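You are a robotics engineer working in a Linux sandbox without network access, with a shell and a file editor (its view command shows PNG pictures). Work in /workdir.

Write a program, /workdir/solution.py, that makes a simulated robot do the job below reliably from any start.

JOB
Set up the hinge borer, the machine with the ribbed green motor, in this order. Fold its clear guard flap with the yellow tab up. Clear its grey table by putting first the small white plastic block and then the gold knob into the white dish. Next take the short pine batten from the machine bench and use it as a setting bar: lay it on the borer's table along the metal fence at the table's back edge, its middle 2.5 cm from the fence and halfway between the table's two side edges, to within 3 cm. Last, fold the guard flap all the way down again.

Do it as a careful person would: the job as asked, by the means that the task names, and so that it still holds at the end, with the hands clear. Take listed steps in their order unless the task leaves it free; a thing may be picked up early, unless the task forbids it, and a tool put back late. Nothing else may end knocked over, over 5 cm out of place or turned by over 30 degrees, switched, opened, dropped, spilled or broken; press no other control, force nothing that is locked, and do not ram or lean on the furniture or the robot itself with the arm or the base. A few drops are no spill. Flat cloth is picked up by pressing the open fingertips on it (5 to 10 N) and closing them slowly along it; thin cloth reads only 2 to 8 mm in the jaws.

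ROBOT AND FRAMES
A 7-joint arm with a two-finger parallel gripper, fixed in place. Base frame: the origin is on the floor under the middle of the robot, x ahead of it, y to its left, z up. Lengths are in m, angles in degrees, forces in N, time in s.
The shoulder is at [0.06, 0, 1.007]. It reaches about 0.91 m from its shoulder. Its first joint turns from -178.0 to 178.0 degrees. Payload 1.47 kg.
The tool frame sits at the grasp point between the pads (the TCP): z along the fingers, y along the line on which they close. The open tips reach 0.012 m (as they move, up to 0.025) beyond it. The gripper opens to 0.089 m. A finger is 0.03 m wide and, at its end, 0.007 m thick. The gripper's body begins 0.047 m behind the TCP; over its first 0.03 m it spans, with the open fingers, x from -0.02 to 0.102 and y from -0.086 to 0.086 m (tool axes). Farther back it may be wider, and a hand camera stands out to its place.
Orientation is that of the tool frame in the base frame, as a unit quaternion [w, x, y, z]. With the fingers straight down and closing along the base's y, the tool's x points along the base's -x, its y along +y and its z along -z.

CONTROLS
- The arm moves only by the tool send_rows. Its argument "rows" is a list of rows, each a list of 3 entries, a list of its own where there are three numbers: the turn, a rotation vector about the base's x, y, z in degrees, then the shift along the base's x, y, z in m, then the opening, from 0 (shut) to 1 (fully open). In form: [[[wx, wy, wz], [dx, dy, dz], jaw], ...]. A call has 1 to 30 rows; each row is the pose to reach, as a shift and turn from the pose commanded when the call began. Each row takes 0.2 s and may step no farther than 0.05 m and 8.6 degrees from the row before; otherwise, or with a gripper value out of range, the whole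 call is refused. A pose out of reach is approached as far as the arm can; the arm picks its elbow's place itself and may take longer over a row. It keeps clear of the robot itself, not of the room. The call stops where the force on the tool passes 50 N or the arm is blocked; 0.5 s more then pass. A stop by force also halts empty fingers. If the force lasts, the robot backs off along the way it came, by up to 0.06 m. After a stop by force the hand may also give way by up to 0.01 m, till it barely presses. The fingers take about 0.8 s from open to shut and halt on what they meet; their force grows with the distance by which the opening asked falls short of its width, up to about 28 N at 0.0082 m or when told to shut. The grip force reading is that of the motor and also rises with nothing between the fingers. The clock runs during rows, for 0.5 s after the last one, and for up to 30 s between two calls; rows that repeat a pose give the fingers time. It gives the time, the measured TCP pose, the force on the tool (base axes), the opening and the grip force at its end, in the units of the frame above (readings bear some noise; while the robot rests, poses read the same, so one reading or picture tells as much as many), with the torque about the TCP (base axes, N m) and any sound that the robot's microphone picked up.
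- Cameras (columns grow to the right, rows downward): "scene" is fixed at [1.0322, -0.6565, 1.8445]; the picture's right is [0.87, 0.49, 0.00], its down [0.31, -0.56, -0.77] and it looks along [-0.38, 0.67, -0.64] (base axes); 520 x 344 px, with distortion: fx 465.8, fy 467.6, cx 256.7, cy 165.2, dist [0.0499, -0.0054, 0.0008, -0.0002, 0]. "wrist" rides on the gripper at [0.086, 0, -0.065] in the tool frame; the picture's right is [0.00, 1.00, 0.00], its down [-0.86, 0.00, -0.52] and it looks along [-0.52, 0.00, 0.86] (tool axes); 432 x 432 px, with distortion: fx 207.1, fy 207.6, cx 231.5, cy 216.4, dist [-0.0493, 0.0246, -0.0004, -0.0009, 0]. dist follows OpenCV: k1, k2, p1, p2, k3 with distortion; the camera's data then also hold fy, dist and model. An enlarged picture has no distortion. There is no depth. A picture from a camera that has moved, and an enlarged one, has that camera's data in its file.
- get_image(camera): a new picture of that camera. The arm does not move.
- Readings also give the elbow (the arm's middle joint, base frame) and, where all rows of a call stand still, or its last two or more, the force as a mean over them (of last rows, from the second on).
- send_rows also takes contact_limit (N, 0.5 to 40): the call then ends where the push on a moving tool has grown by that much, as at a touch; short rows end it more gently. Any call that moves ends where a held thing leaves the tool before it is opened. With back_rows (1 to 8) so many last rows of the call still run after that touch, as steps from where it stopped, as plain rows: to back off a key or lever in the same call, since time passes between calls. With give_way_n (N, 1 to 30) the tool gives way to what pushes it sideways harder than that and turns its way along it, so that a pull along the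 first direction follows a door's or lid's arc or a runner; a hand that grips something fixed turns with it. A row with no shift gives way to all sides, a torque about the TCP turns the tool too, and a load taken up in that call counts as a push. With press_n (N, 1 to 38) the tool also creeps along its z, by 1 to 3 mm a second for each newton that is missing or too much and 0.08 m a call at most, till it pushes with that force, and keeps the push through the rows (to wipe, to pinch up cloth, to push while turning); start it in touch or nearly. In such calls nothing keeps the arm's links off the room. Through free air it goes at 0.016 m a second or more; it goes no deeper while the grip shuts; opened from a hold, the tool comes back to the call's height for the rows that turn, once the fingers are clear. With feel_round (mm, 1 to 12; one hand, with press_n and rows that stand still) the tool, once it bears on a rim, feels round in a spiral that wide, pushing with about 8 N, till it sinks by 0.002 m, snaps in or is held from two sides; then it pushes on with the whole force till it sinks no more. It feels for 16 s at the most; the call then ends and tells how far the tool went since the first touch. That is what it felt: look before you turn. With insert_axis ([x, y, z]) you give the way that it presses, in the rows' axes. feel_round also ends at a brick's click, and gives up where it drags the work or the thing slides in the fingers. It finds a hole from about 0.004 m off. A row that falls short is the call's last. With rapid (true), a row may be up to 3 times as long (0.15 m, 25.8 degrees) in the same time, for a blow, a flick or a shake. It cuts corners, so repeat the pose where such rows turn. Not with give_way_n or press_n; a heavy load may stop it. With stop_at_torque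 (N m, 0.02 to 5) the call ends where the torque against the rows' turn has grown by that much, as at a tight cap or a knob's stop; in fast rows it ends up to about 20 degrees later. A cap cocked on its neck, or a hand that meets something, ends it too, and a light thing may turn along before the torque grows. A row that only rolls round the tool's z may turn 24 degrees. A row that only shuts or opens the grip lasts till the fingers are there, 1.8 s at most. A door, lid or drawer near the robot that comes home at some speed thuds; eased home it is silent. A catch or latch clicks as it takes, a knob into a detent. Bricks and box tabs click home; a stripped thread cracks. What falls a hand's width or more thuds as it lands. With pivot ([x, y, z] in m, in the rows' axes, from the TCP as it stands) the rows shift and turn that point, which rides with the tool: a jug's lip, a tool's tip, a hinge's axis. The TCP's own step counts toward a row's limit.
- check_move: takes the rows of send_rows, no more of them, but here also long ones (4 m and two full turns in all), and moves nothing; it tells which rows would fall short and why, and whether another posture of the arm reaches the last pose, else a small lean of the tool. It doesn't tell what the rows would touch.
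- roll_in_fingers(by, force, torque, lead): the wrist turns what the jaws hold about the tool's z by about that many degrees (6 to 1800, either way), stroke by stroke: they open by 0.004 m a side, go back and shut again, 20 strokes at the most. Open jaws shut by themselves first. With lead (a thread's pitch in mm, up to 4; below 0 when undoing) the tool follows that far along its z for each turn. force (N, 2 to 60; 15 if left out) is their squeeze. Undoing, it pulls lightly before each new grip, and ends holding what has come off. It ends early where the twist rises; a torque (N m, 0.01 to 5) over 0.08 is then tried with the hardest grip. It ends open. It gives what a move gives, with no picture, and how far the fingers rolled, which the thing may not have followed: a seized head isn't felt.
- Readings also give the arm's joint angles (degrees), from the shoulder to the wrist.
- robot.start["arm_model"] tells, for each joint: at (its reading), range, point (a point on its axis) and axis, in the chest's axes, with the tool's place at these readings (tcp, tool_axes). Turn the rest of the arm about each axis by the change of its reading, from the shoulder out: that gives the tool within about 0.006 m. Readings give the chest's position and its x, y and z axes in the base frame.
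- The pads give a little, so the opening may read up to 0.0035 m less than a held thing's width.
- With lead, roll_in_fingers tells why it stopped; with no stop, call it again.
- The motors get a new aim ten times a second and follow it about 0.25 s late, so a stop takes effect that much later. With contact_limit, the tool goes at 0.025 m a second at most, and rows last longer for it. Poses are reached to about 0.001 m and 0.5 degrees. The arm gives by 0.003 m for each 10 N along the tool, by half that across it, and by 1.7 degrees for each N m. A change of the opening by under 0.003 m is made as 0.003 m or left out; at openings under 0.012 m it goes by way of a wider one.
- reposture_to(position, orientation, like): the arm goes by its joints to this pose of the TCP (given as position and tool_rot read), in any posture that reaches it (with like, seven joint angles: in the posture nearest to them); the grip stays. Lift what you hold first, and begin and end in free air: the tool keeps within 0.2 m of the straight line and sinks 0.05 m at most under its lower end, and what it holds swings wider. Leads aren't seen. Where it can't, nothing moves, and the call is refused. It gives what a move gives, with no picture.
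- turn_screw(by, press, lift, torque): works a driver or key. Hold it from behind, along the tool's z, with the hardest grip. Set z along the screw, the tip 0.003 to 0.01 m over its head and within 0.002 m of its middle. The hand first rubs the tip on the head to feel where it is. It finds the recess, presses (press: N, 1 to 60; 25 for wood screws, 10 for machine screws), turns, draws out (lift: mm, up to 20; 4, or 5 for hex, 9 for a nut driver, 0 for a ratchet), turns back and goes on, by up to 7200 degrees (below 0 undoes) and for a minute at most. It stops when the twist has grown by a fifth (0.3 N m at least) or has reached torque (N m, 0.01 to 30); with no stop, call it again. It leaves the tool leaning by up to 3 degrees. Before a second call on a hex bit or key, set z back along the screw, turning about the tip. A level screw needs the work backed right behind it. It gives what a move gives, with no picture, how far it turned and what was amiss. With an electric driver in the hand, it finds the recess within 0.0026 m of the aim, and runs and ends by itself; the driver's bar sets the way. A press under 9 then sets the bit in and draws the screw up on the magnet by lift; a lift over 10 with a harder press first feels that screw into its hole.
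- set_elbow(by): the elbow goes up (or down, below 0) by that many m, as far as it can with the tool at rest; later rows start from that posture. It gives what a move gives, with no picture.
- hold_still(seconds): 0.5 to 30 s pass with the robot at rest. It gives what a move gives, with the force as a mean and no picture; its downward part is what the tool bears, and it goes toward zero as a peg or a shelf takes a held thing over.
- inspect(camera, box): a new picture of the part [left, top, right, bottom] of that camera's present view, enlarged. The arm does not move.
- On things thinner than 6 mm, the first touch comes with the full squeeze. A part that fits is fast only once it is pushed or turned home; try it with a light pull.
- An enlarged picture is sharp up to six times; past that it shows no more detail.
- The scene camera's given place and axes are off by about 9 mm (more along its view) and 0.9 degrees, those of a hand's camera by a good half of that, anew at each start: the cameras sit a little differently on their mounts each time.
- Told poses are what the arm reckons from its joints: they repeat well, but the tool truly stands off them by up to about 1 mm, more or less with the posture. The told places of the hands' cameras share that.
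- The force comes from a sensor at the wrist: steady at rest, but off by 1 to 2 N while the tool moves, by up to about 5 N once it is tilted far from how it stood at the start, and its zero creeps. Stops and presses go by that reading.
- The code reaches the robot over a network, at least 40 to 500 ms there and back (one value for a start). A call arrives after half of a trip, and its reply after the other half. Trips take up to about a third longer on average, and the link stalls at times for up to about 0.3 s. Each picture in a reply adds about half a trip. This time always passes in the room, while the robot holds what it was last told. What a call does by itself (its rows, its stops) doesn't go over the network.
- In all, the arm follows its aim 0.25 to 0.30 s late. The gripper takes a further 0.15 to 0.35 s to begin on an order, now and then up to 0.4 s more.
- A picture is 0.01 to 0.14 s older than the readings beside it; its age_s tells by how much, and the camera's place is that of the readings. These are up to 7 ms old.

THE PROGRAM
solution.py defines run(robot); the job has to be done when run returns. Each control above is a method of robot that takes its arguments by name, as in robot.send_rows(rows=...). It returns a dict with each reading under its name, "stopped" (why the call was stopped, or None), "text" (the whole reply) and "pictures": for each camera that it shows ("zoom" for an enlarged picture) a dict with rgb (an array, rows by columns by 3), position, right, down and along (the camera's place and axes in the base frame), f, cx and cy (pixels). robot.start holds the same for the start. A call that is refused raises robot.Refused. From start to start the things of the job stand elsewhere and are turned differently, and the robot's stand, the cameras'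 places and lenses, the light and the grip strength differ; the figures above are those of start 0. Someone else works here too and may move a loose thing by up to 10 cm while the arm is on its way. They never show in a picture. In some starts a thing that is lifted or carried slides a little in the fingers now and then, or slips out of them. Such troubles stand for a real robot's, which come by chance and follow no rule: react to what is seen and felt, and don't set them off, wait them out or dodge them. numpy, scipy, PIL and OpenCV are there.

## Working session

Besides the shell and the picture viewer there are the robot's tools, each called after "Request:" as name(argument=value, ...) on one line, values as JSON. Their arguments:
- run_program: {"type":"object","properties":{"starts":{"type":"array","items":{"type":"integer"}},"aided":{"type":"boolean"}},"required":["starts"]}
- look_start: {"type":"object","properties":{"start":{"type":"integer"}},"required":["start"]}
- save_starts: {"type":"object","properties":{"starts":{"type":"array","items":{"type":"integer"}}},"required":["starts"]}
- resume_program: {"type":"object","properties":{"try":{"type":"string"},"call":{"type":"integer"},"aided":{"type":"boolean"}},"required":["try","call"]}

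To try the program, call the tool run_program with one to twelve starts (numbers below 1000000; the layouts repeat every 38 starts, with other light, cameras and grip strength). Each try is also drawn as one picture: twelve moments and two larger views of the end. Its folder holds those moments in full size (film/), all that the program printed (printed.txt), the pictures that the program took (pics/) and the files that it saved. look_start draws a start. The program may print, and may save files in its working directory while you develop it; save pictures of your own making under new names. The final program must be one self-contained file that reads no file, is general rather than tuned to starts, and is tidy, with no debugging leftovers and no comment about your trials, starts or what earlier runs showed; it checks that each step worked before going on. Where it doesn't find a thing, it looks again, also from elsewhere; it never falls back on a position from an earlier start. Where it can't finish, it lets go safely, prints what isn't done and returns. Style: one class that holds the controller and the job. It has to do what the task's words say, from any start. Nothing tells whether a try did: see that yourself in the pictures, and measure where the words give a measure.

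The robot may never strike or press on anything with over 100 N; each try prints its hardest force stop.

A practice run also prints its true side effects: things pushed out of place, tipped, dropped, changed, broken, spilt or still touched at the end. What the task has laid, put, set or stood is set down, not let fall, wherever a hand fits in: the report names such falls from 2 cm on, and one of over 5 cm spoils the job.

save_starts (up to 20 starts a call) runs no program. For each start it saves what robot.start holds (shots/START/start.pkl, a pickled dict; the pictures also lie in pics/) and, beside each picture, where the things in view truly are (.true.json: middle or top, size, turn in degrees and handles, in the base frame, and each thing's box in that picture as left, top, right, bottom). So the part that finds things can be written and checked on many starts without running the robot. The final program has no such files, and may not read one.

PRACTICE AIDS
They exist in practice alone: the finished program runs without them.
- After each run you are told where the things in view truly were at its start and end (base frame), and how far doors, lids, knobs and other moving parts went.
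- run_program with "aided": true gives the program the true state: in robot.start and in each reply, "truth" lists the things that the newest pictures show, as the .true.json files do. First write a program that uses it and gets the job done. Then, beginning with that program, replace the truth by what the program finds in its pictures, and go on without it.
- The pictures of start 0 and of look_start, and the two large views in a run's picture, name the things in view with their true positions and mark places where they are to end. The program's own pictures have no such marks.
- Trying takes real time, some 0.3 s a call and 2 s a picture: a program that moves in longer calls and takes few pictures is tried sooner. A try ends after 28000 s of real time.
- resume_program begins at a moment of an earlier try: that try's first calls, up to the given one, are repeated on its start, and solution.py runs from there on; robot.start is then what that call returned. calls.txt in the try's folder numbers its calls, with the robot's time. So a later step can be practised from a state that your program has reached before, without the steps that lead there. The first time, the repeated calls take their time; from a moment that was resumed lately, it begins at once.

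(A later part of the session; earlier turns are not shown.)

```bash
cd /workdir && cat src/e_job.py
```

```text
    # ---------------------------------------------------------------- the guard

    def guard_path(self, start, end, low_pitch, high_pitch):
        """The way in to the tab, along its arc, and out. The tab turns a little between the pads."""
        arc = []
        for angle in np.linspace(start, end, int(abs(end - start) / 6) + 2):
            axes = aim(0, np.interp(angle, (0, GUARD_UP), (low_pitch, high_pitch)))
            grip = HINGE + turn("y", angle) @ (TAB_GRIP - HINGE)
            arc.append((grip - axes @ (-0.005, 0, tip_reach(0.05) - 0.006), axes))
        return [moved(arc[0], -0.035 * arc[0][1][:, 2]), *arc, moved(arc[-1], -0.035 * arc[-1][1][:, 2])]

    def fold_guard(self, goal):
        """Pinch the yellow tab by its ends and lead the guard to its stop."""
        for attempt in range(4):
            end = goal + (1.5 + attempt) * (1 if goal else -1)
            self.set_jaws(0.072)
            plan = self.choose((abs(low - 82) / 40 + abs(high - 45) / 40,
                                lambda pitches=(low, high): (0.0, self.guard_path(self.guard, end, *pitches), None))
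                               for low in (74, 78, 82, 88) for high in (40, 45, 52))
            if not plan or not self.go_to_start(*plan[:2]):
                continue
            way_in, *arc, way_out = plan[0]
            if self.glide(arc[:1], 0.005, contact_limit=6) and abs(self.set_jaws(0.038) - 0.05) < 0.006:
                self.glide(arc[1:], 0.007)
            else:
                way_out = way_in
            self.set_jaws(0.072)
            self.glide([moved(self.pose, -0.035 * way_out[1][:, 2])], 0.01)
            self.guard = self.measure_guard(goal)
            if abs(self.guard - goal) < 2.5:
                return
        raise RuntimeError("the guard is not folded " + ("up" if goal else "down"))

    # ---------------------------------------------------------------- taking things

    def floor_under(self, name):
        return self.things[name][0][2] - SIZES[name][2] / 2

    def ways_out(self, pose, width, **options):
        """The roomiest way in two legs from a pose into free air: (room, far pose, near pose)."""
        back = -pose[1][:, 2]
        level = unit(back * (1, 1, 0)) if back[2] < 0.95 else -AHEAD
        firsts = [0.035 * back, 0.035 * UP] + [0.04 * level + 0.003 * UP] * int(back[2] < 0.8)
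        rooms = [self.path_room([pose, moved(pose, leg)], width, **options) for leg in firsts]
        near = moved(pose, firsts[int(np.argmax(np.minimum(rooms, 0.015)))])
        best = (-1.0, None)
        for leg in (0.04 * UP, 0.05 * back, -0.06 * AHEAD + 0.02 * UP, 0.06 * level + 0.02 * UP,
                    -0.07 * AHEAD, 0.06 * LEFT + 0.02 * UP, -0.06 * LEFT + 0.02 * UP, -0.12 * AHEAD + 0.02 * UP):
            far = moved(near, leg)
            room = min(self.path_room([near, far], width, **options), 0.015,
                       self.path_room([far], width) - 0.008)
            if room > best[0] + 0.001:
                best = (room, far)
        return min(max(rooms), best[0]), best[1], near

    def grip_pose(self, point, floor, width, heading, pitch, roll, setback=0.0):
        """The pose that has a point between the pads, with their lowest corner just over the floor."""
        axes, tilt = aim(heading, pitch, roll), np.radians(pitch)
        rise = point[2] - floor - 0.0025
        behind = rise * np.tan(tilt)
        before = min(rise / max(np.tan(tilt), 1e-6), 0.03 / np.cos(tilt) - behind)
        corner = point - rise * UP - ((before - behind) / 2 + setback) * turn("z", heading)[:, 0]
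        return corner + 0.015 * aim(heading, pitch)[:, 0] - tip_reach(width) * axes[:, 2], axes

    def small_grips(self, name):
        """Grips on the block or the knob: (cost, pose, width held, width to come in with)."""
        (centre, axes), floor = self.things[name], self.floor_under(name)
        point = np.array([*centre[:2], floor + 0.008])
        if name == "knob":
            lines = [(heading, 0.026, 0.0) for heading in range(-180, 180, 15)]
        else:
            point += BLOCK_BULK * axes[:, 0]
            lines = [(heading_of(axes) + side + skew, width, cost + abs(skew) / 12)
                     for side, width, cost in ((0, 0.042, 0), (180, 0.042, 0), (90, 0.02, ACROSS), (270, 0.02, ACROSS))
                     for skew in (0, -12, 12)]
        return [(cost + pitch / 70 + setback * 150 + (0.024 - play) * 50,
                 self.grip_pose(point, floor, width, heading, pitch, roll, setback), width, width + play)
                for (heading, width, cost), (pitch, roll), setback, play in product(
                    lines, [(0, 0), *product((12, 24, 35, 44), (0, 180)), (55, 0), (61, 0), (66, 0)],
                    (0.0, 0.003), (0.024, 0.014))]

    def open_grips(self, name, grips):
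        """The grips that have room, each with the cost of being tight added."""
        places, axes = stack(grip[1] for grip in grips)
        widths = np.array([grip[2:4] for grip in grips])
        room = np.zeros(len(grips))
        for held, wide in np.unique(widths, axis=0):
            same = (widths == (held, wide)).all(1)
            room[same] = np.minimum(
                self.hand_room(places[same], axes[same], wide, close=(*TOPS, name)),
                self.hand_room(places[same], axes[same], held, close=TOPS, without=(name,)))
        return [(grip[0] + tightness(gap), *grip[1:]) for grip, gap in zip(grips, room) if gap > LEAST_GAP]

    def plan_small_pick(self, name):
        def make(pose, held, wide):
            room, far, near = self.ways_out(pose, wide, close=(*TOPS, name))
            return (tightness(room), [far, near, pose], (held, wide)) if room > LEAST_GAP else None

        return self.choose((cost, lambda grip=grip: make(*grip))
                           for cost, *grip in self.open_grips(name, self.small_grips(name)))

    def correction(self, name, planned):
        """Look at a thing again; give how far and how many degrees it is off where it was planned for."""
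        if not self.look(name):
            return None
        centre, axes = self.things[name]
        twist = 0.0 if name in ("knob", "dish") else wrap(heading_of(axes) - heading_of(planned[1]), 180)
        return centre - planned[0], twist

    def take(self, name, path, posture, held, wide):
        """Come in by a path (far, near, grip, ...), looking on the way, and grip; tell if it holds."""
        planned, (far, near, grip) = self.things[name], path[:3]
        self.set_jaws(wide)
        if not self.go_to_start(path, posture):
            return False
        off = self.correction(name, planned)
        if off is None or np.linalg.norm(off[0]) < 0.005:
            self.glide([near], 0.012)
            off = self.correction(name, planned)
        if off is not None and np.linalg.norm(off[0]) < 0.005 and abs(off[1]) < 6:
            swing = turn("z", off[1])
            grip = (planned[0] + off[0] + swing @ (grip[0] - planned[0]), swing @ grip[1])
            if self.path_room([grip], wide, close=(*TOPS, name)) > 0.001:
                self.glide([moved(grip, near[0] - path[2][0]), grip], 0.005, contact_limit=5)
                if np.linalg.norm(self.pose[0] - grip[0]) < 0.004:
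                    if held - 0.012 < self.set_jaws(0.0) < held + 0.008:
                        (centre, axes), (place, tool) = self.things[name], self.pose
                        self.held = (name, (centre - place) @ tool * (1, 0, 1), tool.T @ axes)
                        return True
                    self.set_jaws(wide)
                self.glide([near], 0.008)
        self.glide([far], 0.012)
        return False

    def still_held(self):
        """Whether the jaws still have the load; if not, note where it was lost."""
        if self.reading["opening"] > 0.006:
            return True
        (name, centre, axes), (place, tool) = self.held, self.pose
        self.things.pop(name, None)
        self.last_seen[name], self.held = place + tool @ centre, None
        return False

    def carry(self, path, step=0.02):
        """Take the load along a path; tell whether it got there."""
        return (self.glide(path, step) | True) and self.still_held() and np.linalg.norm(self.pose[0] - path[-1][0]) < 0.01

    def set_down(self, depth, force):
        """Lower the load until it rests, and open the jaws a little."""
        self.glide([moved(self.pose, -depth * UP)], 0.0025, contact_limit=force)
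        if self.still_held():
            (name, centre, axes), (place, tool) = self.held, self.pose
            self.things[name] = (place + tool @ centre, turn("z", heading_of(tool @ axes)))
            self.last_seen[name], self.held = self.things[name][0], None
            self.set_jaws(self.reading["opening"] + 0.014)

    # ---------------------------------------------------------------- pushing things

    def pusher_pose(self, axes, point, direction, floor, height):
        """The pose in which the shut fingers, held low over the floor, touch a point from behind."""
        shapes = [corners(shape) @ axes.T for shape in hand_boxes(0.0)]
        place = (floor + 0.003 - min(shape[:, 2].min() for shape in shapes)) * UP
        edges = np.vstack([np.linspace(shape[i], shape[i | bit], 25) for shape in shapes[len(HAND_PARTS):]
                           for i in range(8) for bit in (1, 2, 4) if not i & bit]) + place
        low = edges[edges[:, 2] < floor + height]
        if not len(low):
            return None
        lead = low[low @ direction > (low @ direction).max() - 0.001]
        return place + (point - (lead.min(0) + lead.max(0)) / 2) * (1, 1, 0), axes

    def shove(self, name, strokes, force):
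        """Push a thing with the shut fingers along the cheapest of the strokes (cost, poses)."""
        def make(poses):
            if any(pose is None for pose in poses):
                return None
            room, far, near = self.ways_out(poses[0], 0.0, close=(*TOPS, name))
            leave = moved(poses[-1], -0.012 * unit((poses[-1][0] - poses[-2][0]) * (1, 1, 0)))
            free, *out = self.ways_out(leave, 0.0, close=TOPS, without=(name,))
            room = min(room, free, self.path_room(poses, 0.0, close=TOPS, without=(name,)))
            return (tightness(room), [far, near, *poses, leave, *out[::-1]], None) if room > LEAST_GAP else None

        planned = self.things[name]
        self.set_jaws(0.0)
        plan = self.choose((cost, lambda poses=poses: make(poses)) for cost, poses in strokes)
        if not plan or not self.go_to_start(*plan[:2]):
            return False
        far, near, start, *stroke, leave, out, free = plan[0]
        off = self.correction(name, planned)
        if off is not None and np.linalg.norm(off[0]) > 0.006:
            return True
        self.glide([near], 0.012)
        if self.glide([start], 0.005, contact_limit=5):
            done = self.glide(stroke, 0.005, contact_limit=force)
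            self.last_seen[name] = planned[0] + (self.pose[0] - start[0]) * (1, 1, 0)
            self.things[name] = (self.last_seen[name], planned[1])
            if done:
                self.glide([leave, out, free], 0.012)
                return True
            self.glide([moved(self.pose, leave[0] - stroke[-1][0]), start], 0.012)
        self.glide([near, far], 0.012)
        return True

    def sweep_out(self, name):
        """Push a small thing that no grip reaches to where one does."""
        (centre, axes), floor = self.things[name], self.floor_under(name)
        strokes = []
        for direction, distance in product((LEFT, -LEFT, -AHEAD, AHEAD), (0.04, 0.07, 0.10, 0.13)):
            slide = [(centre + 0.002 * UP + step * direction, axes) for step in (0.01, distance + 0.01)]
            self.things[name] = (centre + distance * direction, axes)
            ease = min((grip[0] for grip in self.open_grips(name, self.small_grips(name))), default=None)
            self.things[name] = (centre, axes)
            if ease is None or not self.can_slide(name, slide):
                continue
            rear = centre - direction * (0.013 if name == "knob" else np.abs(direction @ axes) @ SIZES[name] / 2)
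            for heading, pitch, roll, short in product((0, -20, 20), (55, 50, 60), (90, -90), (0.0, 0.003, 0.006)):
                pose = self.pusher_pose(aim(heading, pitch, roll), rear - short * AHEAD, direction, floor, 0.011)
                if pose:
                    strokes.append((ease + distance * 5 + abs(heading) / 30 + abs(pitch - 55) / 20 + short * 200,
                                    [moved(pose, -0.009 * direction), moved(pose, distance * direction)]))
        return self.shove(name, strokes, 8)

    def can_slide(self, name, slide):
        """Whether a thing can slide between two poses without meeting another or leaving its top."""
        places, axes = sample_path(slide)
        world = stack(self.obstacles((name, "bench")).values())
        half = np.array(SIZES[name]) * ((0.35, 0.35, 0.5) if name == "knob" else 0.5)
        one, other = np.indices((len(places), len(world[0]))).reshape(2, -1)
        gaps = box_gaps((places[one], axes[one], np.tile(half, (len(one), 1))), tuple(item[other] for item in world))
        return gaps.min() > 0.001 and top_at(places[-1], 0.02) == top_at(places[0], 0.0)

    # ---------------------------------------------------------------- the block and the knob

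    def in_dish(self, name):
        return (np.linalg.norm((self.things[name][0] - self.things["dish"][0])[:2]) < 0.042
                and self.things[name][0][2] < BENCH_Z + 0.04)

    def dish_options(self):
        """Poses that hold the load just over a free part of the dish's floor, with their costs."""
        (name, centre, axes), tool = self.held, self.pose[1]
        facing = heading_of(np.stack([np.cross(tool[:, 1], UP)] * 3, 1))
        pitch = np.degrees(np.arccos(np.clip(-tool[2, 2], -1, 1)))
        level = unit(np.cross(-UP, tool[:, 2])) if pitch > 1 else LEFT
        options = []
        for swing, upright in product(range(-180, 180, 20), {0.0, pitch / 3, 2 * pitch / 3, pitch}):
            final = turn("z", swing) @ Rotation.from_rotvec(-upright * level, degrees=True).as_matrix() @ tool
            low = min(corners((final @ centre, final @ axes, np.array(SIZES[name]) / 2))[:, 2].min(),
                      min((corners(shape) @ final.T)[:, 2].min() for shape in hand_boxes(self.reading["opening"])[len(HAND_PARTS):]))
            if name == "block":
                spots = [side * 0.011 * unit(np.cross((final @ axes)[:, 1], UP)) for side in (1, -1)]
            else:
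                spots = [radius * turn("z", angle)[:, 0] for radius in (0.015, 0.021) for angle in range(0, 360, 30)]
            for spot in spots:
                place = (self.things["dish"][0] + spot - final @ centre) * (1, 1, 0) + (DISH_FLOOR + 0.008 - low) * UP
                options.append((abs(swing) / 120 + (upright > 1) * (1 + upright / 40) + np.linalg.norm(spot) * 20, (place, final)))
        places, axes = stack(pose for _, pose in options)
        room = self.hand_room(places, axes, self.reading["opening"] + 0.014, self.held, close=(*TOPS, "dish"))
        return [(cost + tightness(2 * gap), pose) for (cost, pose), gap in zip(options, room) if gap > LEAST_GAP]

    def carry_to_dish(self):
        """Bring the load over the dish; give the pose at which it nearly rests in it."""
        width, here = self.reading["opening"], self.pose
        options = sorted(self.dish_options(), key=lambda option: option[0])[:150]
        for _, pose in options:
            over = moved(pose, 0.045 * UP)
            if self.path_room([over, pose], width, load=self.held, close=(*TOPS, "dish")) < LEAST_GAP:
                continue
            height = max(here[0][2], pose[0][2] + TABLE_Z - DISH_FLOOR + 0.025)
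            high = (np.array([*pose[0][:2], height]), pose[1])
            lane = (np.array([min(here[0][0], -0.11), here[0][1], height]), here[1])
            routes = [[high, over], [lane, high, over], [lane, (high[0] * (0, 1, 1) - 0.15 * AHEAD, pose[1]), over]]
            for route in [[over]] * int(np.linalg.norm(here[0] - over[0]) < 0.12) + routes:
                need = min(0.012, self.path_room([here], width, load=self.held) - 0.001)
                if self.path_room([here, *route], width, load=self.held) > need and self.can_glide([*route, pose]):
                    return pose if self.carry(route) else None
        plan = self.choose((cost, lambda pose=pose: (0.0, [moved(pose, 0.06 * UP), pose], None)) for cost, pose in options)
        return plan[0][1] if plan and self.travel(plan[1]) and self.still_held() else None

    def put_down_in_dish(self):
        """Carry the load to the dish, make sure that the dish is still there, and set it down."""
        for _ in range(5):
            planned = self.things["dish"]
            pose = self.carry_to_dish()
            if not self.held:
                return
            off = self.correction("dish", planned) if pose else None
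            if off is None:
                self.find("dish")
            elif np.linalg.norm(off[0]) < 0.008:
                if self.carry([moved(pose, off[0] + 0.004 * UP)], 0.01):
                    self.set_down(0.02, 3)
                    self.glide([moved(self.pose, 0.02 * UP), moved(self.pose, 0.07 * UP)], 0.012)
            if not self.held:
                return
        raise RuntimeError("the dish cannot be reached")

    def put_in_dish(self, name):
        self.find(name)
        for _ in range(10):
            if self.in_dish(name):
                return
            plan = self.plan_small_pick(name)
            if not plan:
                self.sweep_out(name)
            elif self.take(name, plan[0], plan[1], *plan[2]):
                far, near, grip = plan[0]
                if self.carry([moved(self.pose, 0.003 * UP), near, far], 0.008) or self.held:
                    self.put_down_in_dish()
            self.find(name)
        raise RuntimeError(f"the {name} is not in the dish")

    # ---------------------------------------------------------------- the batten

    def batten_grips(self):
        """Grips across the batten: (cost, pose, width held, width to come in with)."""
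        (centre, axes), floor = self.things["batten"], self.floor_under("batten")
        return [(abs(offset) * 22 + pitch / 60 + (0.062 - wide) * 40 + (depth < 0.02) * 0.4,
                 self.grip_pose(centre + offset * axes[:, 0] + 0.003 * UP, floor + 0.0255 - depth, 0.034,
                                heading_of(axes) + side, pitch, roll), 0.034, wide)
                for offset, side, (pitch, roll), wide, depth in product(
                    np.linspace(-0.1, 0.1, 11), (0, 180), [(0, 0), *product((15, 28), (0, 180)), (40, 0), (52, 0)],
                    (0.062, 0.048), (0.023, 0.017))]

    def batten_route(self, grip):
        """Ways for the gripped batten to the front of the borer's table, as paths of the tool."""
        centre, axes = self.things["batten"]
        high = TABLE_Z + 0.018 + SIZES["batten"][2] / 2

        def tool(x, y, z, swing=0.0):
            return np.array([x, y, z]) + turn("z", swing) @ (grip[0] - centre), turn("z", swing) @ grip[1]

        first = wrap(90 - heading_of(axes), 180)
        swings = (first, first - 180 * np.sign(first)) if abs(first) > 45 else (first,)
        for x, (back, lane), swing in product((-0.115, -0.14), ((0, None), (0, -0.37), (0.05, -0.37), (0.12, -0.37)), swings):
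            x0, y0 = max(centre[0] - back, min(centre[0], x)), centre[1] if lane is None else lane
            yield [tool(*centre[:2], centre[2] + 0.005), tool(x0, y0, centre[2] + 0.008), tool(x0, y0, high),
                   tool(min(x0, x), y0, high), tool(x, 0.0, high, swing), tool(x, 0.0, high - 0.012, swing)]

    def plan_batten_pick(self):
        centre, axes = self.things["batten"]

        def make(pose, held, wide):
            room, far, near = self.ways_out(pose, wide, close=(*TOPS, "batten"))
            load = ("batten", (centre - pose[0]) @ pose[1], pose[1].T @ axes)
            best = None
            for route in self.batten_route(pose) if room > LEAST_GAP else ():
                gap = min(room, self.path_room(route, held, load=load, close=TOPS))
                if gap > LEAST_GAP and (not best or tightness(gap) < best[0] - 0.2):
                    path = [far, near, pose, *route, moved(route[-1], 0.06 * UP)]
                    if self.plan_posture(path):
                        best = (tightness(gap), path, (held, wide))
                        if best[0] < 0.2:
                            break
            return best

        return self.choose((cost, lambda grip=grip: make(*grip))
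                           for cost, *grip in self.open_grips("batten", self.batten_grips()))

    def move_batten_to_table(self, plan):
        if not self.take("batten", plan[0], plan[1], *plan[2]):
            return
        planned, *route, _ = plan[0][2:]
        place, tool = self.pose
        route = [moved(pose, (place - planned[0]) * (1, 1, 0)) for pose in route[:3]] + route[3:]
        if self.carry(route[:3], 0.01) and self.carry(route[3:], 0.02) or self.held:
            self.set_down(0.12, 7)
        _, far, near = self.ways_out(self.pose, self.reading["opening"], close=TOPS, without=("batten",))
        self.glide([near, far], 0.012)

    def drag_batten(self):
        """Slide the batten to where the fingers fit round it, with the fingertips pressed on its top."""
        centre, axes = self.things["batten"]
        options = []
        for dx, dy in product((0.0, -0.04, -0.08, -0.12, 0.04), np.arange(-0.08, 0.081, 0.01)):
            shift = np.array([dx, dy, 0.0])
            self.things["batten"] = (centre + shift, axes)
            slide = [(centre + 0.002 * UP + share * shift, axes) for share in (0.2, 1.1)]
            if np.linalg.norm(shift) > 0.015 and self.can_slide("batten", slide):
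                ease = min((grip[0] for grip in self.open_grips("batten", self.batten_grips()[::2])), default=None)
                if ease is not None:
                    options.append((ease + np.linalg.norm(shift) * 6, shift))
        self.things["batten"] = (centre, axes)

        def make(shift, tool, spot):
            tips = np.vstack([corners(shape) for shape in hand_boxes(0.0)[len(HAND_PARTS):]]) @ tool.T
            lowest = tips[tips[:, 2] < tips[:, 2].min() + 0.001].mean(0)
            press = (centre + spot + SIZES["batten"][2] / 2 * UP - lowest, tool)
            path = [moved(press, 0.05 * UP), press, moved(press, shift), moved(press, shift + 0.05 * UP)]
            room = self.path_room(path, 0.0, close=TOPS, without=("batten",))
            return (tightness(room), path, None) if room > LEAST_GAP else None

        across = axes[:, 1] * np.sign(axes[1, 1])
        tools = [(pitch / 50 + abs(along) * 30 + abs(aside) * 40, aim(heading_of(axes) + side, pitch, roll),
                  along * axes[:, 0] + aside * across)
                 for side, pitch, roll, along, aside in product(
                     (0, 180), (0, 15, 28, 40), (90, -90), (0.0, -0.02, 0.02), (0.0, -0.006, -0.011, 0.006))]
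        self.set_jaws(0.0)
        plan = self.choose((cost + more, lambda way=(shift, tool, spot): make(*way))
                           for cost, shift in sorted(options, key=lambda option: option[0])[:5] for more, tool, spot in tools)
        if not plan or not self.go_to_start(*plan[:2]):
            return
        off = self.correction("batten", (centre, axes))
        if off is not None and np.linalg.norm(off[0]) > 0.006:
            return
        _, press, end, _ = plan[0]
        self.glide([moved(press, 0.008 * UP)], 0.012)
        if not self.glide([moved(press, -0.006 * UP)], 0.002, contact_limit=3):
            down = moved(self.pose, -0.003 * UP)
            self.glide([down, down, moved(down, end[0] - press[0])], 0.004)
            self.last_seen["batten"] = centre + end[0] - press[0]
        self.glide([moved(self.pose, 0.05 * UP)], 0.012)

    def push_batten(self):
        """Slide the batten, which lies along the fence's direction, back to its place."""
        centre, _ = self.things["batten"]
        face = centre - SIZES["batten"][1] / 2 * AHEAD
        stations = np.linspace(face[0] - 0.012, BATTEN_GOAL[0] - SIZES["batten"][1] / 2, 6)
        strokes = []
        for first, last, roll in product((52, 42, 30, 18, 8), (54, 50), (90, -90)):
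            pitches = np.interp(stations, (-0.15, 0.0), (first, last))
            strokes.append(((52 - first) / 30 + (54 - last) / 20,
                            [self.pusher_pose(aim(0, pitch, roll), np.array([x, face[1], 0.0]), AHEAD, TABLE_Z, 0.028)
                             for x, pitch in zip(stations, pitches)]))
        return self.shove("batten", strokes, 9)

    def lay_batten(self):
        self.find("batten")
        for _ in range(12):
            centre, axes = self.things["batten"]
            skew, off = abs(wrap(heading_of(axes) - 90, 180)), centre[:2] - BATTEN_GOAL
            on_table = centre[2] > TABLE_Z
            if on_table and skew < 4 and abs(off[0]) < 0.01 and abs(off[1]) < 0.02:
                return
            if on_table and abs(off[1]) < (0.012 if centre[0] < -0.06 else 0.02) and skew < (6 if centre[0] < -0.06 else 25):
                self.push_batten()
            else:
                plan = self.plan_batten_pick()
                if plan and abs((plan[0][2][0] - centre) @ axes[:, 0]) < 0.2:
                    self.move_batten_to_table(plan)
                else:
                    self.drag_batten()
            self.find("batten")
        raise RuntimeError("the batten does not lie along the fence")

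    # ---------------------------------------------------------------- the job

    def run(self):
        self.survey()
        self.fold_guard(GUARD_UP)
        self.put_in_dish("block")
        self.put_in_dish("knob")
        self.lay_batten()
        self.fold_guard(0.0)
```

```bash
cd /workdir && cat dev/fake.py dev/dbg.py dev/cam.py dev/ovl.py dev/sheet.py dev/fit1.py dev/base.py
```

```text
"""Kinematic stand-in: checks that the planner finds a way for every layout."""
import sys,json,pickle,time,numpy as np
src=''.join(open(f'src/{n}.py').read() for n in ('a_head','c_motion','e_job'))
exec(compile(src,'sol','exec'))
open('/tmp/sol_fake.py','w').write(src)
np.set_printoptions(precision=3,suppress=True,linewidth=200)
class Fake:
    class Refused(Exception): pass
    def __init__(s,i):
        s.start=pickle.load(open(f'shots/{i}/start.pkl','rb'));s.T={}
        for c in ('scene','wrist'):
            for t in json.load(open(f'shots/{i}/pics/000_{c}.true.json'))['things']: s.T.setdefault(t['name'],t)
        s.q=np.array(s.start['joint angles']);s.w=.089;s.n=0;s.nrep=0;s.minroom=1
    def read(s,stopped=None):
        j=s.j;_,p,R,_=j.chain(s.q[None]);x,y,z,w=Rotation.from_matrix(j.axes@R[0]).as_quat()
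        return {'position':j.origin+j.axes@p[0],'tool_rot':[w,x,y,z],'joint angles':s.q.copy(),'opening':s.w,'stopped':stopped}
    def send_rows(s,rows,contact_limit=None):
        j=s.j;p0,R0=j.pose;s.n+=1;fn=sys._getframe(2).f_code.co_name
        for w,d,jaw in rows:
            p=p0+np.array(d)@j.axes;R=Rotation.from_rotvec(np.array(w)@j.axes,degrees=True).as_matrix()@R0
            q,miss=j.reach(s.q[None],p,R,3)
            if miss[0]>.003: s.log.append(f'SHORT({fn})');return s.read('short')
            s.q=q[0];s.minroom=min(s.minroom,j.arm_room(q)[0])
            if fn=='set_down':
                n,c,a=j.held;cc=p+R@c;fl=DISH_FLOOR if n!='batten' else top_at(cc)
                if corners((cc,R@a,np.array(SIZES[n])/2))[:,2].min()<=fl: return s.read('touch')
            if fn=='drag_batten' and contact_limit and d[2]<-.007: return s.read('touch')
        if len(rows)==3 and not np.any(rows[0][1]):
            s.w=jaw*.089
            if fn=='fold_guard' and jaw<.5: s.w=.05
            if fn=='take' and jaw==0: s.w=sys._getframe(2).f_locals['held']
        return s.read()
    def reposture_to(s,position,orientation,like): s.q=np.array(like);s.nrep+=1;return s.read()
def desc(pose):
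    p,R=pose;z=R[:,2];pit=np.degrees(np.arccos(-z[2]));h=np.degrees(np.arctan2(z[1],z[0])) if pit>1 else heading_of(R)
    roll=heading_of(aim(h,pit).T@R);return f'h{h:.0f}/p{pit:.0f}/r{roll:.0f}'
class J(BorerSetup):
    def survey(s): pass
    def measure_guard(s,g): return g
    def look(s,n): return True
    def find(s,n):
        if n in s.last_seen and n=='batten':
            c=s.last_seen[n].copy();c[2]=(TABLE_Z if c[2]>.93 else BENCH_Z)+.014;s.things[n]=(c,s.things[n][1])
    def take(s,name,path,posture,held,wide):
        off=(path[2][0]-s.things[name][0])@s.things[name][1][:,0]
        s.robot.log.append(f"{name}[{desc(path[2])} w{held*1e3:.0f}/{wide*1e3:.0f} gap{s.path_room(path[:3],wide,close=(*TOPS,name))*1e3:.0f}"+(f' off{off*1e3:.0f}]' if name=='batten' else ']'))
        return super().take(name,path,posture,held,wide)
    def set_down(s,*a):
        s.robot.log.append(f'>{desc(s.pose)}');super().set_down(*a)
    def sweep_out(s,n): r=super().sweep_out(n);s.robot.log.append(f'SWEEP{r and s.things[n][0][:2]}');return r
    def drag_batten(s): super().drag_batten();s.robot.log.append(f"DRAG{s.last_seen.get('batten')}")
    def push_batten(s): r=super().push_batten();s.robot.log.append(f'push{r}');return r
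    def travel(s,g):
        r=super().travel(g)
        if not r: s.robot.log.append('NOROUTE')
        elif s.held: s.robot.log.append('jointcarry')
        return r
def make(i,jitter=None):
    f=Fake(i);j=J(f);f.j=j;f.log=[];tb=f.T['hinge borer table'];j.origin=np.array([*tb['top'][:2],0.]);j.axes=turn('z',tb['yaw']+90)
    j.things['knob']=(np.array([0,.15,.9525]),np.eye(3))
    for n,k in (('corner block','block'),('door knob','knob'),('trinket dish','dish'),('pine batten','batten')):
        if n in f.T: j.things[k]=((np.array(f.T[n]['centre'])-j.origin)@j.axes,j.axes.T@turn('z',f.T[n]['yaw']))
    return f,j
def one(i):
    f,j=make(i);t=time.time()
    try: j.run();res='ok'
    except RuntimeError as e: res='FAIL '+str(e)
    return f"{i} {res} {time.time()-t:.0f}s rep{f.nrep} room{f.minroom*1e3:.0f} "+' '.join(f.log)[:330]
if __name__=='__main__':
    from multiprocessing import Pool
    with Pool(2) as p:
        for r in p.imap(one,[int(a) for a in sys.argv[1:]] or range(38)): print(r,flush=True)


# ---- development wrapper (not part of the solution) ----
import pickle, time
np.set_printoptions(precision=4, suppress=True, linewidth=200)
class Spy:
    def __init__(s, robot, verbose=True):
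        s.r = robot; s.start = robot.start; s.Refused = robot.Refused; s.job = None; s.n = 0; s.truth = {}; s.pics = []; s.verbose = verbose
        s.eat(robot.start)
    def eat(s, r):
        for t in r.get('truth') or []: s.truth[t['name']] = t
    def __getattr__(s, name):
        f = getattr(s.r, name)
        def g(**kw):
            s.n += 1
            try: r = f(**kw)
            except s.Refused as e:
                print(s.n, name, 'REFUSED', e); raise
            s.eat(r); j = s.job
            if name in ('get_image', 'inspect'):
                P = dict(r['pictures']['zoom' if name == 'inspect' else kw['camera']], cam=kw['camera'], n=s.n, truth=r.get('truth'), reading={k: v for k, v in j.reading.items() if k not in ('pictures', 'text', 'truth')}, guard=j.guard, held=j.held, o=j.origin, Rm=j.axes, mount=j.mount.copy(), things=dict(j.things))
                s.pics.append(P)
            elif 'position' in r and s.verbose:
                old = j.reading; j.reading = r; p, R = j.pose; j.reading = old
                extra = {k: v for k, v in kw.items() if k not in ('rows', 'position', 'orientation', 'like')}
                dq = np.abs(np.array(kw['like']) - r['joint angles']).max().round(1) if 'like' in kw else ''
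                snd = [l for l in r['text'].split('\n') if l.split(':')[0] not in ('time','position','tool_rot','contact_force','moment','opening','grasp_force','joint angles','elbow','chest position','chest axes','joints allow a turn about the tool\'s z of','stopped')]
                print(s.n, name[:4], f"t{r['time']:.0f}", p, 'z', R[:, 2].round(2), 'F', (np.array(r['contact_force']) @ j.axes).round(1), 'op', r['opening'], r['grasp_force'], 'q', np.round(r['joint angles']).astype(int).tolist(), dq, extra or '', (r['stopped'] or '')[:60], [l for l in snd if not l.startswith(('stopped','mean force'))] or '')
            return r
        return g
    def true_frame(s):
        tb = s.truth['hinge borer table']
        return np.array([*tb['top'][:2], 0.]), turn('z', tb['yaw'] + 90)
    def true_things(s):
        j = s.job; out = {}
        for n, k in (('corner block', 'block'), ('door knob', 'knob'), ('trinket dish', 'dish'), ('pine batten', 'batten')):
            if n in s.truth:
                t = s.truth[n]; out[k] = ((np.array(t['centre']) - j.origin) @ j.axes, j.axes.T @ turn('z', t['yaw']))
        return out
    def save(s): pickle.dump(s.pics, open('log.pkl', 'wb'))
def aided(robot):
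    s = Spy(robot); j = BorerSetup(s); s.job = j
    j.origin, j.axes = s.true_frame(); j.things = s.true_things()
    return s, j

def to(j, path):
    pl = j.plan_posture(path)
    if pl is None: print('NO PLAN', path[0][0]); return False
    ok = j.travel(pl[0])
    if not ok: print('NO TRAVEL')
    return ok
def touch(j, d, L, tag):
    p, R = j.pose; j.glide([(p + L * np.array(d, float), R)], 0.0012, contact_limit=2.5); pp = j.pose[0]
    print('==TOUCH', tag, pp, bool(j.reading['stopped']), 'model', {k: round(float(v), 4) for k, v in j.gaps(hand_boxes(j.reading['opening']), pp[None], j.pose[1][None]).items() if v < .012})
    j.glide([(p, R)], 0.005)
from base import *
from scipy.optimize import least_squares
class Cam:
    "camera in the machine frame, with an error e=(rotvec, shift) in camera axes"
    def __init__(s,P,e=np.zeros(6)):
        R=P['Rm'].T@np.c_[P['right'],P['down'],P['along']]
        U,_,V=np.linalg.svd(R);R=U@V
        s.p=(P['position']-P['o'])@P['Rm']+R@e[3:]; s.R=R@Rot.from_rotvec(e[:3]).as_matrix()
        s.K=np.array([[P['f'],0,P['cx']],[0,P.get('fy',P['f']),P['cy']],[0,0,1.]]); s.d=np.array(P.get('dist',np.zeros(5)),float); s.P=P
    def proj(s,X):
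        c=(np.atleast_2d(X)-s.p)@s.R; z=np.maximum(c[:,2],1e-3); x,y=c[:,0]/z,c[:,1]/z; r=np.minimum(x*x+y*y,2.5);k1,k2,p1,p2,k3=s.d
        g=1+k1*r+k2*r*r
        return np.c_[(x*g+2*p1*x*y+p2*(r+2*x*x))*s.K[0,0]+s.K[0,2],(y*g+p1*(r+2*y*y)+2*p2*x*y)*s.K[1,1]+s.K[1,2]]
    def ray(s,uv):
        n=cv2.undistortPoints(np.array(uv,float).reshape(-1,1,2),s.K,s.d).reshape(-1,2)
        return np.c_[n,np.ones(len(n))]@s.R.T
    def hit(s,uv,val,ax=2):
        d=s.ray(uv);return s.p+d*((val-s.p[ax])/d[:,ax])[:,None]
def tri(cams,uvs):
    A=np.zeros((3,3));b=np.zeros(3)
    for c,uv in zip(cams,uvs):
        d=c.ray(uv)[0];d/=np.linalg.norm(d);M=np.eye(3)-np.outer(d,d);A+=M;b+=M@c.p
    return np.linalg.solve(A,b)
from cam import *
from sheet import sheet
BOX=dict(table=(-.177,.10,-.29,.29,.925,.94),fence=(.10,.128,-.29,.29,.94,.965),head=(.02,.2,-.07,.07,1.105,1.175),
flap=(.0105,.0135,-.06,.06,1.048,1.105),tab=(-.010,.03,-.025,.025,1.047,1.055),stop=(.046,.1,.2,.225,.942,.965),
sw=(.145,.22,-.275,-.165,.91,1.08),dt=(-.055,.15,-.81,-.46,1.03,1.05),db=(-.09,.3,-.75,-.51,.88,.915),bench=(-.258,.47,-2,.423,.84,.88),
black=(-.2,-.08,.33,.40,.88,.98),motor=(.02,.136,-.058,.058,1.175,1.38),bit=(.06,.096,-.018,.018,1.02,1.105),
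dfence=(.1,.12,-.81,-.46,1.05,1.09),dstop=(.05,.1,-.52,-.49,1.05,1.08),dguard=(-.08,.02,-.69,-.57,1.24,1.265),dhead=(0,.35,-.71,-.55,1.32,1.55),dquill=(.01,.09,-.67,-.59,1.12,1.32))
def draw(c,boxes,sc=2,col=(255,0,255)):
    im=cv2.resize(c.P['rgb'][:,:,::-1],None,fx=sc,fy=sc,interpolation=cv2.INTER_CUBIC).copy()
    for b in boxes:
        V=np.array([[b[i],b[2+j],b[4+k]] for i in(0,1) for j in(0,1) for k in(0,1)])
        for i in range(8):
            for bit in(1,2,4):
                if not i&bit:
                    n=int(np.linalg.norm(V[i]-V[i|bit])/0.01)+2
                    P=np.linspace(V[i],V[i|bit],n);P=P[(P-c.p)@c.R[:,2]>.03]
                    if len(P)>1: cv2.polylines(im,[np.round(((c.proj(P)+.5)*sc-.5)*16).clip(-1e6,1e6).astype(np.int32)],False,col,1,cv2.LINE_AA,4)
    return im
def start(i,cam='scene'):
    import json
    s=pickle.load(open(f'shots/{i}/start.pkl','rb'));T={}
    for c in ('scene','wrist'):
        for t in json.load(open(f'shots/{i}/pics/000_{c}.true.json'))['things']: T.setdefault(t['name'],t)
    tb=T['hinge borer table']
    return dict(s['pictures'][cam],Rm=Rz(tb['yaw']+90),o=np.array([*tb['top'][:2],0]))
if __name__=='__main__':
    L=pickle.load(open('runs/005_start14/log.pkl','rb'));e=np.load('dev/e14.npy')
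    sheet([draw(Cam(L[i],e),BOX.values(),1.5) for i in (5,8,15,25,35,40)],3,648)
import sys,cv2,numpy as np
def sheet(ims,cols,h=500,out='dev/t.png'):
    ims=[cv2.resize(i,(int(i.shape[1]*h/i.shape[0]),h),interpolation=cv2.INTER_CUBIC if i.shape[0]<h else cv2.INTER_AREA) for i in ims]
    rows=[np.hstack(ims[k:k+cols]) for k in range(0,len(ims),cols)]
    W=max(r.shape[1] for r in rows)
    cv2.imwrite(out,np.vstack([np.pad(r,((0,0),(0,W-r.shape[1]),(0,0))) for r in rows]))
if __name__=='__main__':
    sheet([cv2.imread(f) for f in sys.argv[3:]],int(sys.argv[1]),int(sys.argv[2]))
from cam import *
from ovl import BOX,draw
from sheet import sheet
from scipy.ndimage import map_coordinates
L=pickle.load(open('runs/005_start14/log.pkl','rb'));e=np.load('dev/e14.npy')
par=dict(xf=-.178,yl=.29,yr=-.29,x0=.10,x1=.12,zf=.965,xb=-.26,yb=.43,sx=.052,sy0=.2,sy1=.22,sz=.962,tx=-.012,ty0=-.02,ty1=.02,tz=1.054,tzb=1.048,fy0=-.059,fy1=.059,fz=1.04,
dx=-.05,dy=-.46,dy1=-.81,dz=1.05,dzb=1.03,zt=.94,hy0=-.065,hy1=.065,hz=1.105,hx=.02)
def edges(p):
    g=type('g',(),p);z=g.zt
    return dict(front=((g.xf,-.28,z),(g.xf,.28,z)),left=((-.17,g.yl,z),(.09,g.yl,z)),right=((-.17,g.yr,z),(.09,g.yr,z)),
    foot=((g.x0,-.28,z),(g.x0,.19,z)),ftop=((g.x0,-.28,g.zf),(g.x0,.28,g.zf)),fback=((g.x1,-.28,g.zf),(g.x1,.28,g.zf)),
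    bench=((g.xb,-.8,.88),(g.xb,.3,.88)),benchl=((0,g.yb,.88),(.3,g.yb,.88)),
    s0=((.056,g.sy0,g.sz),(.096,g.sy0,g.sz)),s1=((.056,g.sy1,g.sz),(.096,g.sy1,g.sz)),s2=((g.sx,.203,g.sz),(g.sx,.217,g.sz)),
    t0=((g.tx,-.017,g.tzb),(g.tx,.017,g.tzb)),t1=((-.009,g.ty0,1.051),(.007,g.ty0,1.051)),t2=((-.009,g.ty1,1.051),(.007,g.ty1,1.051)),t3=((.0105,-.017,g.tz),(.0105,.017,g.tz)),
    f0=((.012,g.fy0,1.05),(.012,g.fy0,1.1)),f1=((.012,g.fy1,1.05),(.012,g.fy1,1.1)),f2=((.012,-.055,g.fz),(.012,-.025,g.fz)),f3=((.012,.055,g.fz),(.012,.025,g.fz)),
    d0=((g.dx,-.47,g.dz),(g.dx,-.8,g.dz)),d1=((-.04,g.dy,g.dz),(.09,g.dy,g.dz)),d2=((-.04,g.dy1,g.dz),(.09,g.dy1,g.dz)),d3=((g.dx,-.47,g.dzb),(g.dx,-.8,g.dzb)),
    h0=((.04,g.hy0,g.hz),(.15,g.hy0,g.hz)),h1=((.04,g.hy1,g.hz),(.15,g.hy1,g.hz)))
def blocked(c,P):
    out=np.zeros(len(P),bool);d=c.p-P
    for b in BOX.values():
        lo=np.array(b[::2])+.003;hi=np.array(b[1::2])-.003
        if (hi<lo).any(): lo,hi=lo-.002,hi+.002
        t0=(lo-P)/d;t1=(hi-P)/d
        a=np.minimum(t0,t1).max(1);bb=np.maximum(t0,t1).min(1)
        out|=(a<bb)&(a>0.02)&(a<1)
    return out
E0=edges(par);N={k:int(np.linalg.norm(np.subtract(*v))/(.01 if k[0] not in 'st' else .003))+2 for k,v in E0.items()}
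def pts(p): return np.vstack([np.linspace(*v,N[k]) for k,v in edges(p).items()])
D=np.vstack([np.tile(np.subtract(*v)/np.linalg.norm(np.subtract(*v)),(N[k],1)) for k,v in E0.items()]);name=np.array([k for k in E0 for _ in range(N[k])])
Z=[P for i,P in enumerate(L) if i%5]
for it,W in enumerate((8,6,4,3,3)):
    M=[];X=pts(par)
    for P in Z:
        c=Cam(P,e);uv=c.proj(X);t=c.proj(X+D*.001)-uv;t/=np.linalg.norm(t,axis=1)[:,None]+1e-9;n=t[:,::-1]*[1,-1]
        n0=(c.ray(uv)@c.R); hand=(n0[:,1]>.18)&(np.abs(n0[:,0])>.33)|(n0[:,1]>.6)
        ok=(uv>12).all(1)&(uv<420).all(1)&~blocked(c,X)&~hand&((X-c.p)@c.R[:,2]>.03)
        i=np.where(ok)[0]
        if not len(i): continue
        im=np.log(cv2.GaussianBlur(P['rgb'].astype(np.float32),(0,0),.8)+10);s=np.arange(-W,W+.01,.25)
        Q=uv[i,None,None]+s[None,:,None,None]*n[i,None,None]+np.arange(-3,4)[None,None,:,None]*t[i,None,None]
        v=np.stack([map_coordinates(im[:,:,k],[Q[...,1],Q[...,0]],order=1).mean(2) for k in range(3)],-1)
        g=np.linalg.norm(v[:,4:]-v[:,:-4],axis=-1);k=g.argmax(1);good=(g.max(1)>.05)&(k>0)&(k<g.shape[1]-1)
        i=i[good];M.append((P,i,uv[i]+n[i]*s[k[good]+2,None],n[i]))
    keys=list(par);p0=np.array([par[k] for k in keys])
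    def f(x):
        X=pts(dict(zip(keys,x[6:])))
        return np.concatenate([((Cam(P,x[:6]).proj(X[i])-uv)*n).sum(1) for P,i,uv,n in M]+[(x[6:]-p0)*100])
    r=least_squares(f,np.r_[e,p0],loss='cauchy',f_scale=.7,x_scale=.001);e=r.x[:6];par=dict(zip(keys,r.x[6:]))
print(e,{k:round(float(v),4) for k,v in par.items()})
nm=np.concatenate([name[i] for _,i,_,_ in M]);res=r.fun[:len(nm)]
print({k:(int((nm==k).sum()),round(float(np.median(np.abs(res[nm==k]))),2)) for k in E0 if (nm==k).any()})
np.save('dev/e14.npy',e)
import numpy as np, pickle, cv2
from scipy.spatial.transform import Rotation as Rot
np.set_printoptions(precision=4,suppress=True,linewidth=200)
def Rz(a): return Rot.from_euler('z',a,degrees=True).as_matrix()
def Ry(a): return Rot.from_euler('y',a,degrees=True).as_matrix()
def Rx(a): return Rot.from_euler('x',a,degrees=True).as_matrix()
def quat2R(q): return Rot.from_quat([q[1],q[2],q[3],q[0]]).as_matrix()
def R2quat(R):
    q=Rot.from_matrix(R).as_quat(); return [float(q[3]),float(q[0]),float(q[1]),float(q[2])]
def tool(yaw=0,pitch=0,roll=0):
    "camera on far side; pitch>0 points fingers forward"
    return Rz(yaw)@Ry(-pitch)@np.diag([1.,-1,-1])@Rz(roll)
class X:
    def __init__(s,robot):
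        s.r=robot; s.last=robot.start; s.jaw=1.; s.log=[]
        tr=robot.start.get('truth')
        tr=tr['things'] if isinstance(tr,dict) else tr
        tb=[t for t in tr if t['name']=='hinge borer table'][0]
        s.Rm=Rz(tb['yaw']+90); s.o=np.array([tb['top'][0],tb['top'][1],0.])
    def pose(s): return (np.array(s.last['position'])-s.o)@s.Rm, s.Rm.T@quat2R(s.last['tool_rot'])
    def rows(s,way,jaw):
        p0=np.array(s.last['position']);R0=quat2R(s.last['tool_rot']);rows=[];pa,Ra=p0,R0
        for p,R in way:
            p=s.o+s.Rm@np.array(p,float);R=s.Rm@R
            w=Rot.from_matrix(R@Ra.T).as_rotvec()
            n=max(1,int(np.ceil(max(np.linalg.norm(p-pa)/s.step,np.degrees(np.linalg.norm(w))/7))))
            for k in range(1,n+1):
                Rk=Rot.from_rotvec(w*k/n).as_matrix()@Ra
                rows.append([Rot.from_matrix(Rk@R0.T).as_rotvec(degrees=True).tolist(),(pa+(p-pa)*k/n-p0).tolist(),jaw])
            pa,Ra=p,R
        return rows
    step=0.04
    def go(s,p,R=None,jaw=None,step=0.04,**kw):
        if R is None: R=s.pose()[1]
        return s.path([(p,R)],jaw,step,**kw)
    def path(s,way,jaw=None,step=0.04,**kw):
        if jaw is not None: s.jaw=jaw
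        s.step=step
        rows=s.rows(way,s.jaw)
        s.last=s.r.send_rows(rows=rows[:30],**kw)
        if len(rows)>30 and not s.last['stopped']: return s.path(way[-1:],jaw,step,**kw)
        s.say('go'); return s.last
    def say(s,tag):
        p,R=s.pose();L=s.last
        print(tag,'t',L['time'],p,'z',R[:,2].round(2),'F',np.array(L['contact_force'])@s.Rm,'op',L['opening'],L['grasp_force'],'q',L['joint angles'],L['stopped'],list(L.get('pictures',{})))
    def rep(s,p,R,like=None):
        kw={} if like is None else dict(like=list(like))
        s.last=s.r.reposture_to(position=(s.o+s.Rm@np.array(p,float)).tolist(),orientation=R2quat(s.Rm@R),**kw); s.say('rep')
    def pic(s,cam,box=None,tag=''):
        r=s.r.get_image(camera=cam) if box is None else s.r.inspect(camera=cam,box=[int(b) for b in box])
        P=r['pictures']['zoom' if box is not None else cam]
        P=dict(P,tag=tag,tcp=s.pose(),q=s.last['joint angles'],opening=s.last['opening'],o=s.o,Rm=s.Rm,cam=cam,truth=r.get('truth'))
        s.log.append(P); return P
    def box(s,p,half):
        c=s.r.start['pictures']['scene'];d=s.o+s.Rm@np.array(p)-c['position'];z=d@c['along']
        u=c['cx']+c['f']*(d@c['right'])/z;v=c['cy']+c['f']*(d@c['down'])/z;h=half*c['f']/z
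        return [max(0,u-h),max(0,v-h),min(520,u+h),min(344,v+h)]
    def save(s): pickle.dump(s.log,open('log.pkl','wb'))
```

```bash
cd /workdir && export OMP_NUM_THREADS=1 OPENBLAS_NUM_THREADS=1 && sed -i "s/if fn=='set_down':/if fn=='set_down' and j.held and contact_limit:/" dev/fake.py && time timeout 560 python3 dev/fake.py 2>&1 | tail -50
```

```text
0 FAIL the dish cannot be reached 3s rep15 room24 block[h-29/p55/r0 w42/66 gap14] >h-49/p55/r0 knob[h-105/p0/r-0 w26/50 gap19]
1 FAIL the batten does not lie along the fence 13s rep27 room29 block[h-74/p44/r180 w20/44 gap19] >h-74/p44/r180 knob[h-75/p24/r180 w26/50 gap15] jointcarry >h5/p24/r180 batten[h0/p28/r180 w34/62 gap14 off2] >h90/p28/r180 pushTrue pushTrue pushTrue pushTrue pushTrue pushTrue pushTrue pushTrue pushTrue pushTrue pushTrue
/workdir/dev/fake.py:35: RuntimeWarning: invalid value encountered in arccos
  p,R=pose;z=R[:,2];pit=np.degrees(np.arccos(-z[2]));h=np.degrees(np.arctan2(z[1],z[0])) if pit>1 else heading_of(R)
2 FAIL the batten does not lie along the fence 12s rep24 room19 block[h-86/p0/r0 w42/66 gap22] >h-86/p0/r-0 knob[h-30/p24/r180 w26/50 gap11] >h-90/p24/r-180 batten[h0/p0/r0 w34/62 gap16 off0] >h-90/p0/r-0 pushTrue pushTrue pushTrue pushTrue pushTrue pushTrue pushTrue pushTrue pushTrue pushTrue pushTrue
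3 ok 8s rep24 room21 block[h-124/p0/r0 w42/66 gap22] >h-124/pnan/rnan knob[h-105/p24/r180 w26/50 gap15] jointcarry >h-105/p24/r-180 batten[h0/p0/r0 w34/62 gap22 off0] >h-90/p0/r-0 pushTrue
4 FAIL the batten does not lie along the fence 359s rep16 room12 block[h35/p44/r180 w20/44 gap17] >h35/p44/r180 knob[h0/p66/r0 w26/50 gap13] >h-60/p44/r-0 DRAGNone DRAGNone DRAGNone DRAGNone DRAGNone DRAGNone DRAGNone DRAGNone DRAGNone DRAGNone DRAGNone DRAGNone
5 FAIL the batten does not lie along the fence 55s rep17 room18 block[h77/p35/r180 w42/66 gap19] >h37/p35/r180 knob[h15/p0/r0 w26/50 gap15] jointcarry >h35/p0/r0 DRAGNone DRAGNone DRAGNone DRAGNone DRAGNone DRAGNone DRAGNone DRAGNone DRAGNone DRAGNone DRAGNone DRAGNone
6 FAIL the batten does not lie along the fence 52s rep20 room10 block[h-73/p0/r-0 w42/66 gap13] >h-73/p0/r0 knob[h-45/p35/r180 w26/50 gap19] >h-45/p35/r180 batten[h-0/p52/r0 w34/62 gap3 off107] >h-90/p52/r0 pushTrue pushTrue pushTrue pushTrue pushTrue pushTrue pushTrue pushTrue pushTrue pushTrue pushTrue
7 FAIL the batten does not lie along the fence 37s rep26 room20 block[h-71/p12/r0 w42/66 gap22] jointcarry >h-51/p12/r0 knob[h0/p55/r0 w26/50 gap14] jointcarry >h-40/p55/r0 batten[h-0/p28/r0 w34/62 gap27 off6] >h-90/p28/r0 pushTrue pushTrue pushTrue pushTrue pushTrue pushTrue pushTrue pushTrue pushTrue pushTrue pushTrue
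8 FAIL the knob is not in the dish 101s rep9 room26 block[h-5/p66/r0 w42/66 gap7] >h-5/p66/r-0 SWEEPFalse SWEEPFalse SWEEPFalse SWEEPFalse SWEEPFalse SWEEPFalse SWEEPFalse SWEEPFalse SWEEPFalse SWEEPFalse
9 FAIL the dish cannot be reached 4s rep13 room9 block[h9/p0/r0 w42/66 gap16] >h-51/p0/r0 knob[h-180/p0/r0 w26/50 gap20]
/workdir/dev/fake.py:35: RuntimeWarning: invalid value encountered in arccos
  p,R=pose;z=R[:,2];pit=np.degrees(np.arccos(-z[2]));h=np.degrees(np.arctan2(z[1],z[0])) if pit>1 else heading_of(R)
10 FAIL the knob is not in the dish 189s rep7 room17 block[h-31/p12/r0 w42/66 gap22] >h-31/p12/r-0 SWEEPFalse SWEEPFalse SWEEPFalse SWEEPFalse SWEEPFalse SWEEPFalse SWEEPFalse SWEEPFalse SWEEPFalse SWEEPFalse
11 FAIL the batten does not lie along the fence 15s rep27 room13 block[h-45/p35/r180 w42/66 gap14] >h-65/p35/r-180 knob[h-180/p0/r0 w26/50 gap19] jointcarry >h120/pnan/rnan DRAG[-0.041 -0.357  0.894] batten[h-0/p15/r0 w34/62 gap24 off4] >h-90/p15/r0 pushTrue pushTrue pushTrue pushTrue pushTrue pushTrue pushTrue pushTrue pushTrue pushTrue
12 FAIL the batten does not lie along the fence 12s rep18 room14 block[h6/p0/r0 w42/66 gap22] >h6/p0/r0 knob[h90/p44/r180 w26/50 gap15] >h10/p44/r-180 batten[h0/p0/r0 w34/62 gap13 off0] >h-90/p0/r-0 pushTrue pushTrue pushTrue pushTrue pushTrue pushTrue pushTrue pushTrue pushTrue pushTrue pushTrue
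13 FAIL the batten does not lie along the fence 28s rep12 room21 block[h-12/p0/r0 w42/66 gap22] >h8/p0/r0 knob[h30/p12/r0 w26/50 gap19] jointcarry >h10/p12/r0 DRAG[-0.208 -0.302  0.894] DRAG[-0.208 -0.322  0.894] batten[h-0/p0/r0 w34/62 gap21 off20] >h-90/p0/r-0 pushTrue pushTrue pushTrue pushTrue pushTrue pushTrue pushTrue pushTrue pushTrue
real	9m20.014s
user	0m0.380s
sys	0m0.176s
```

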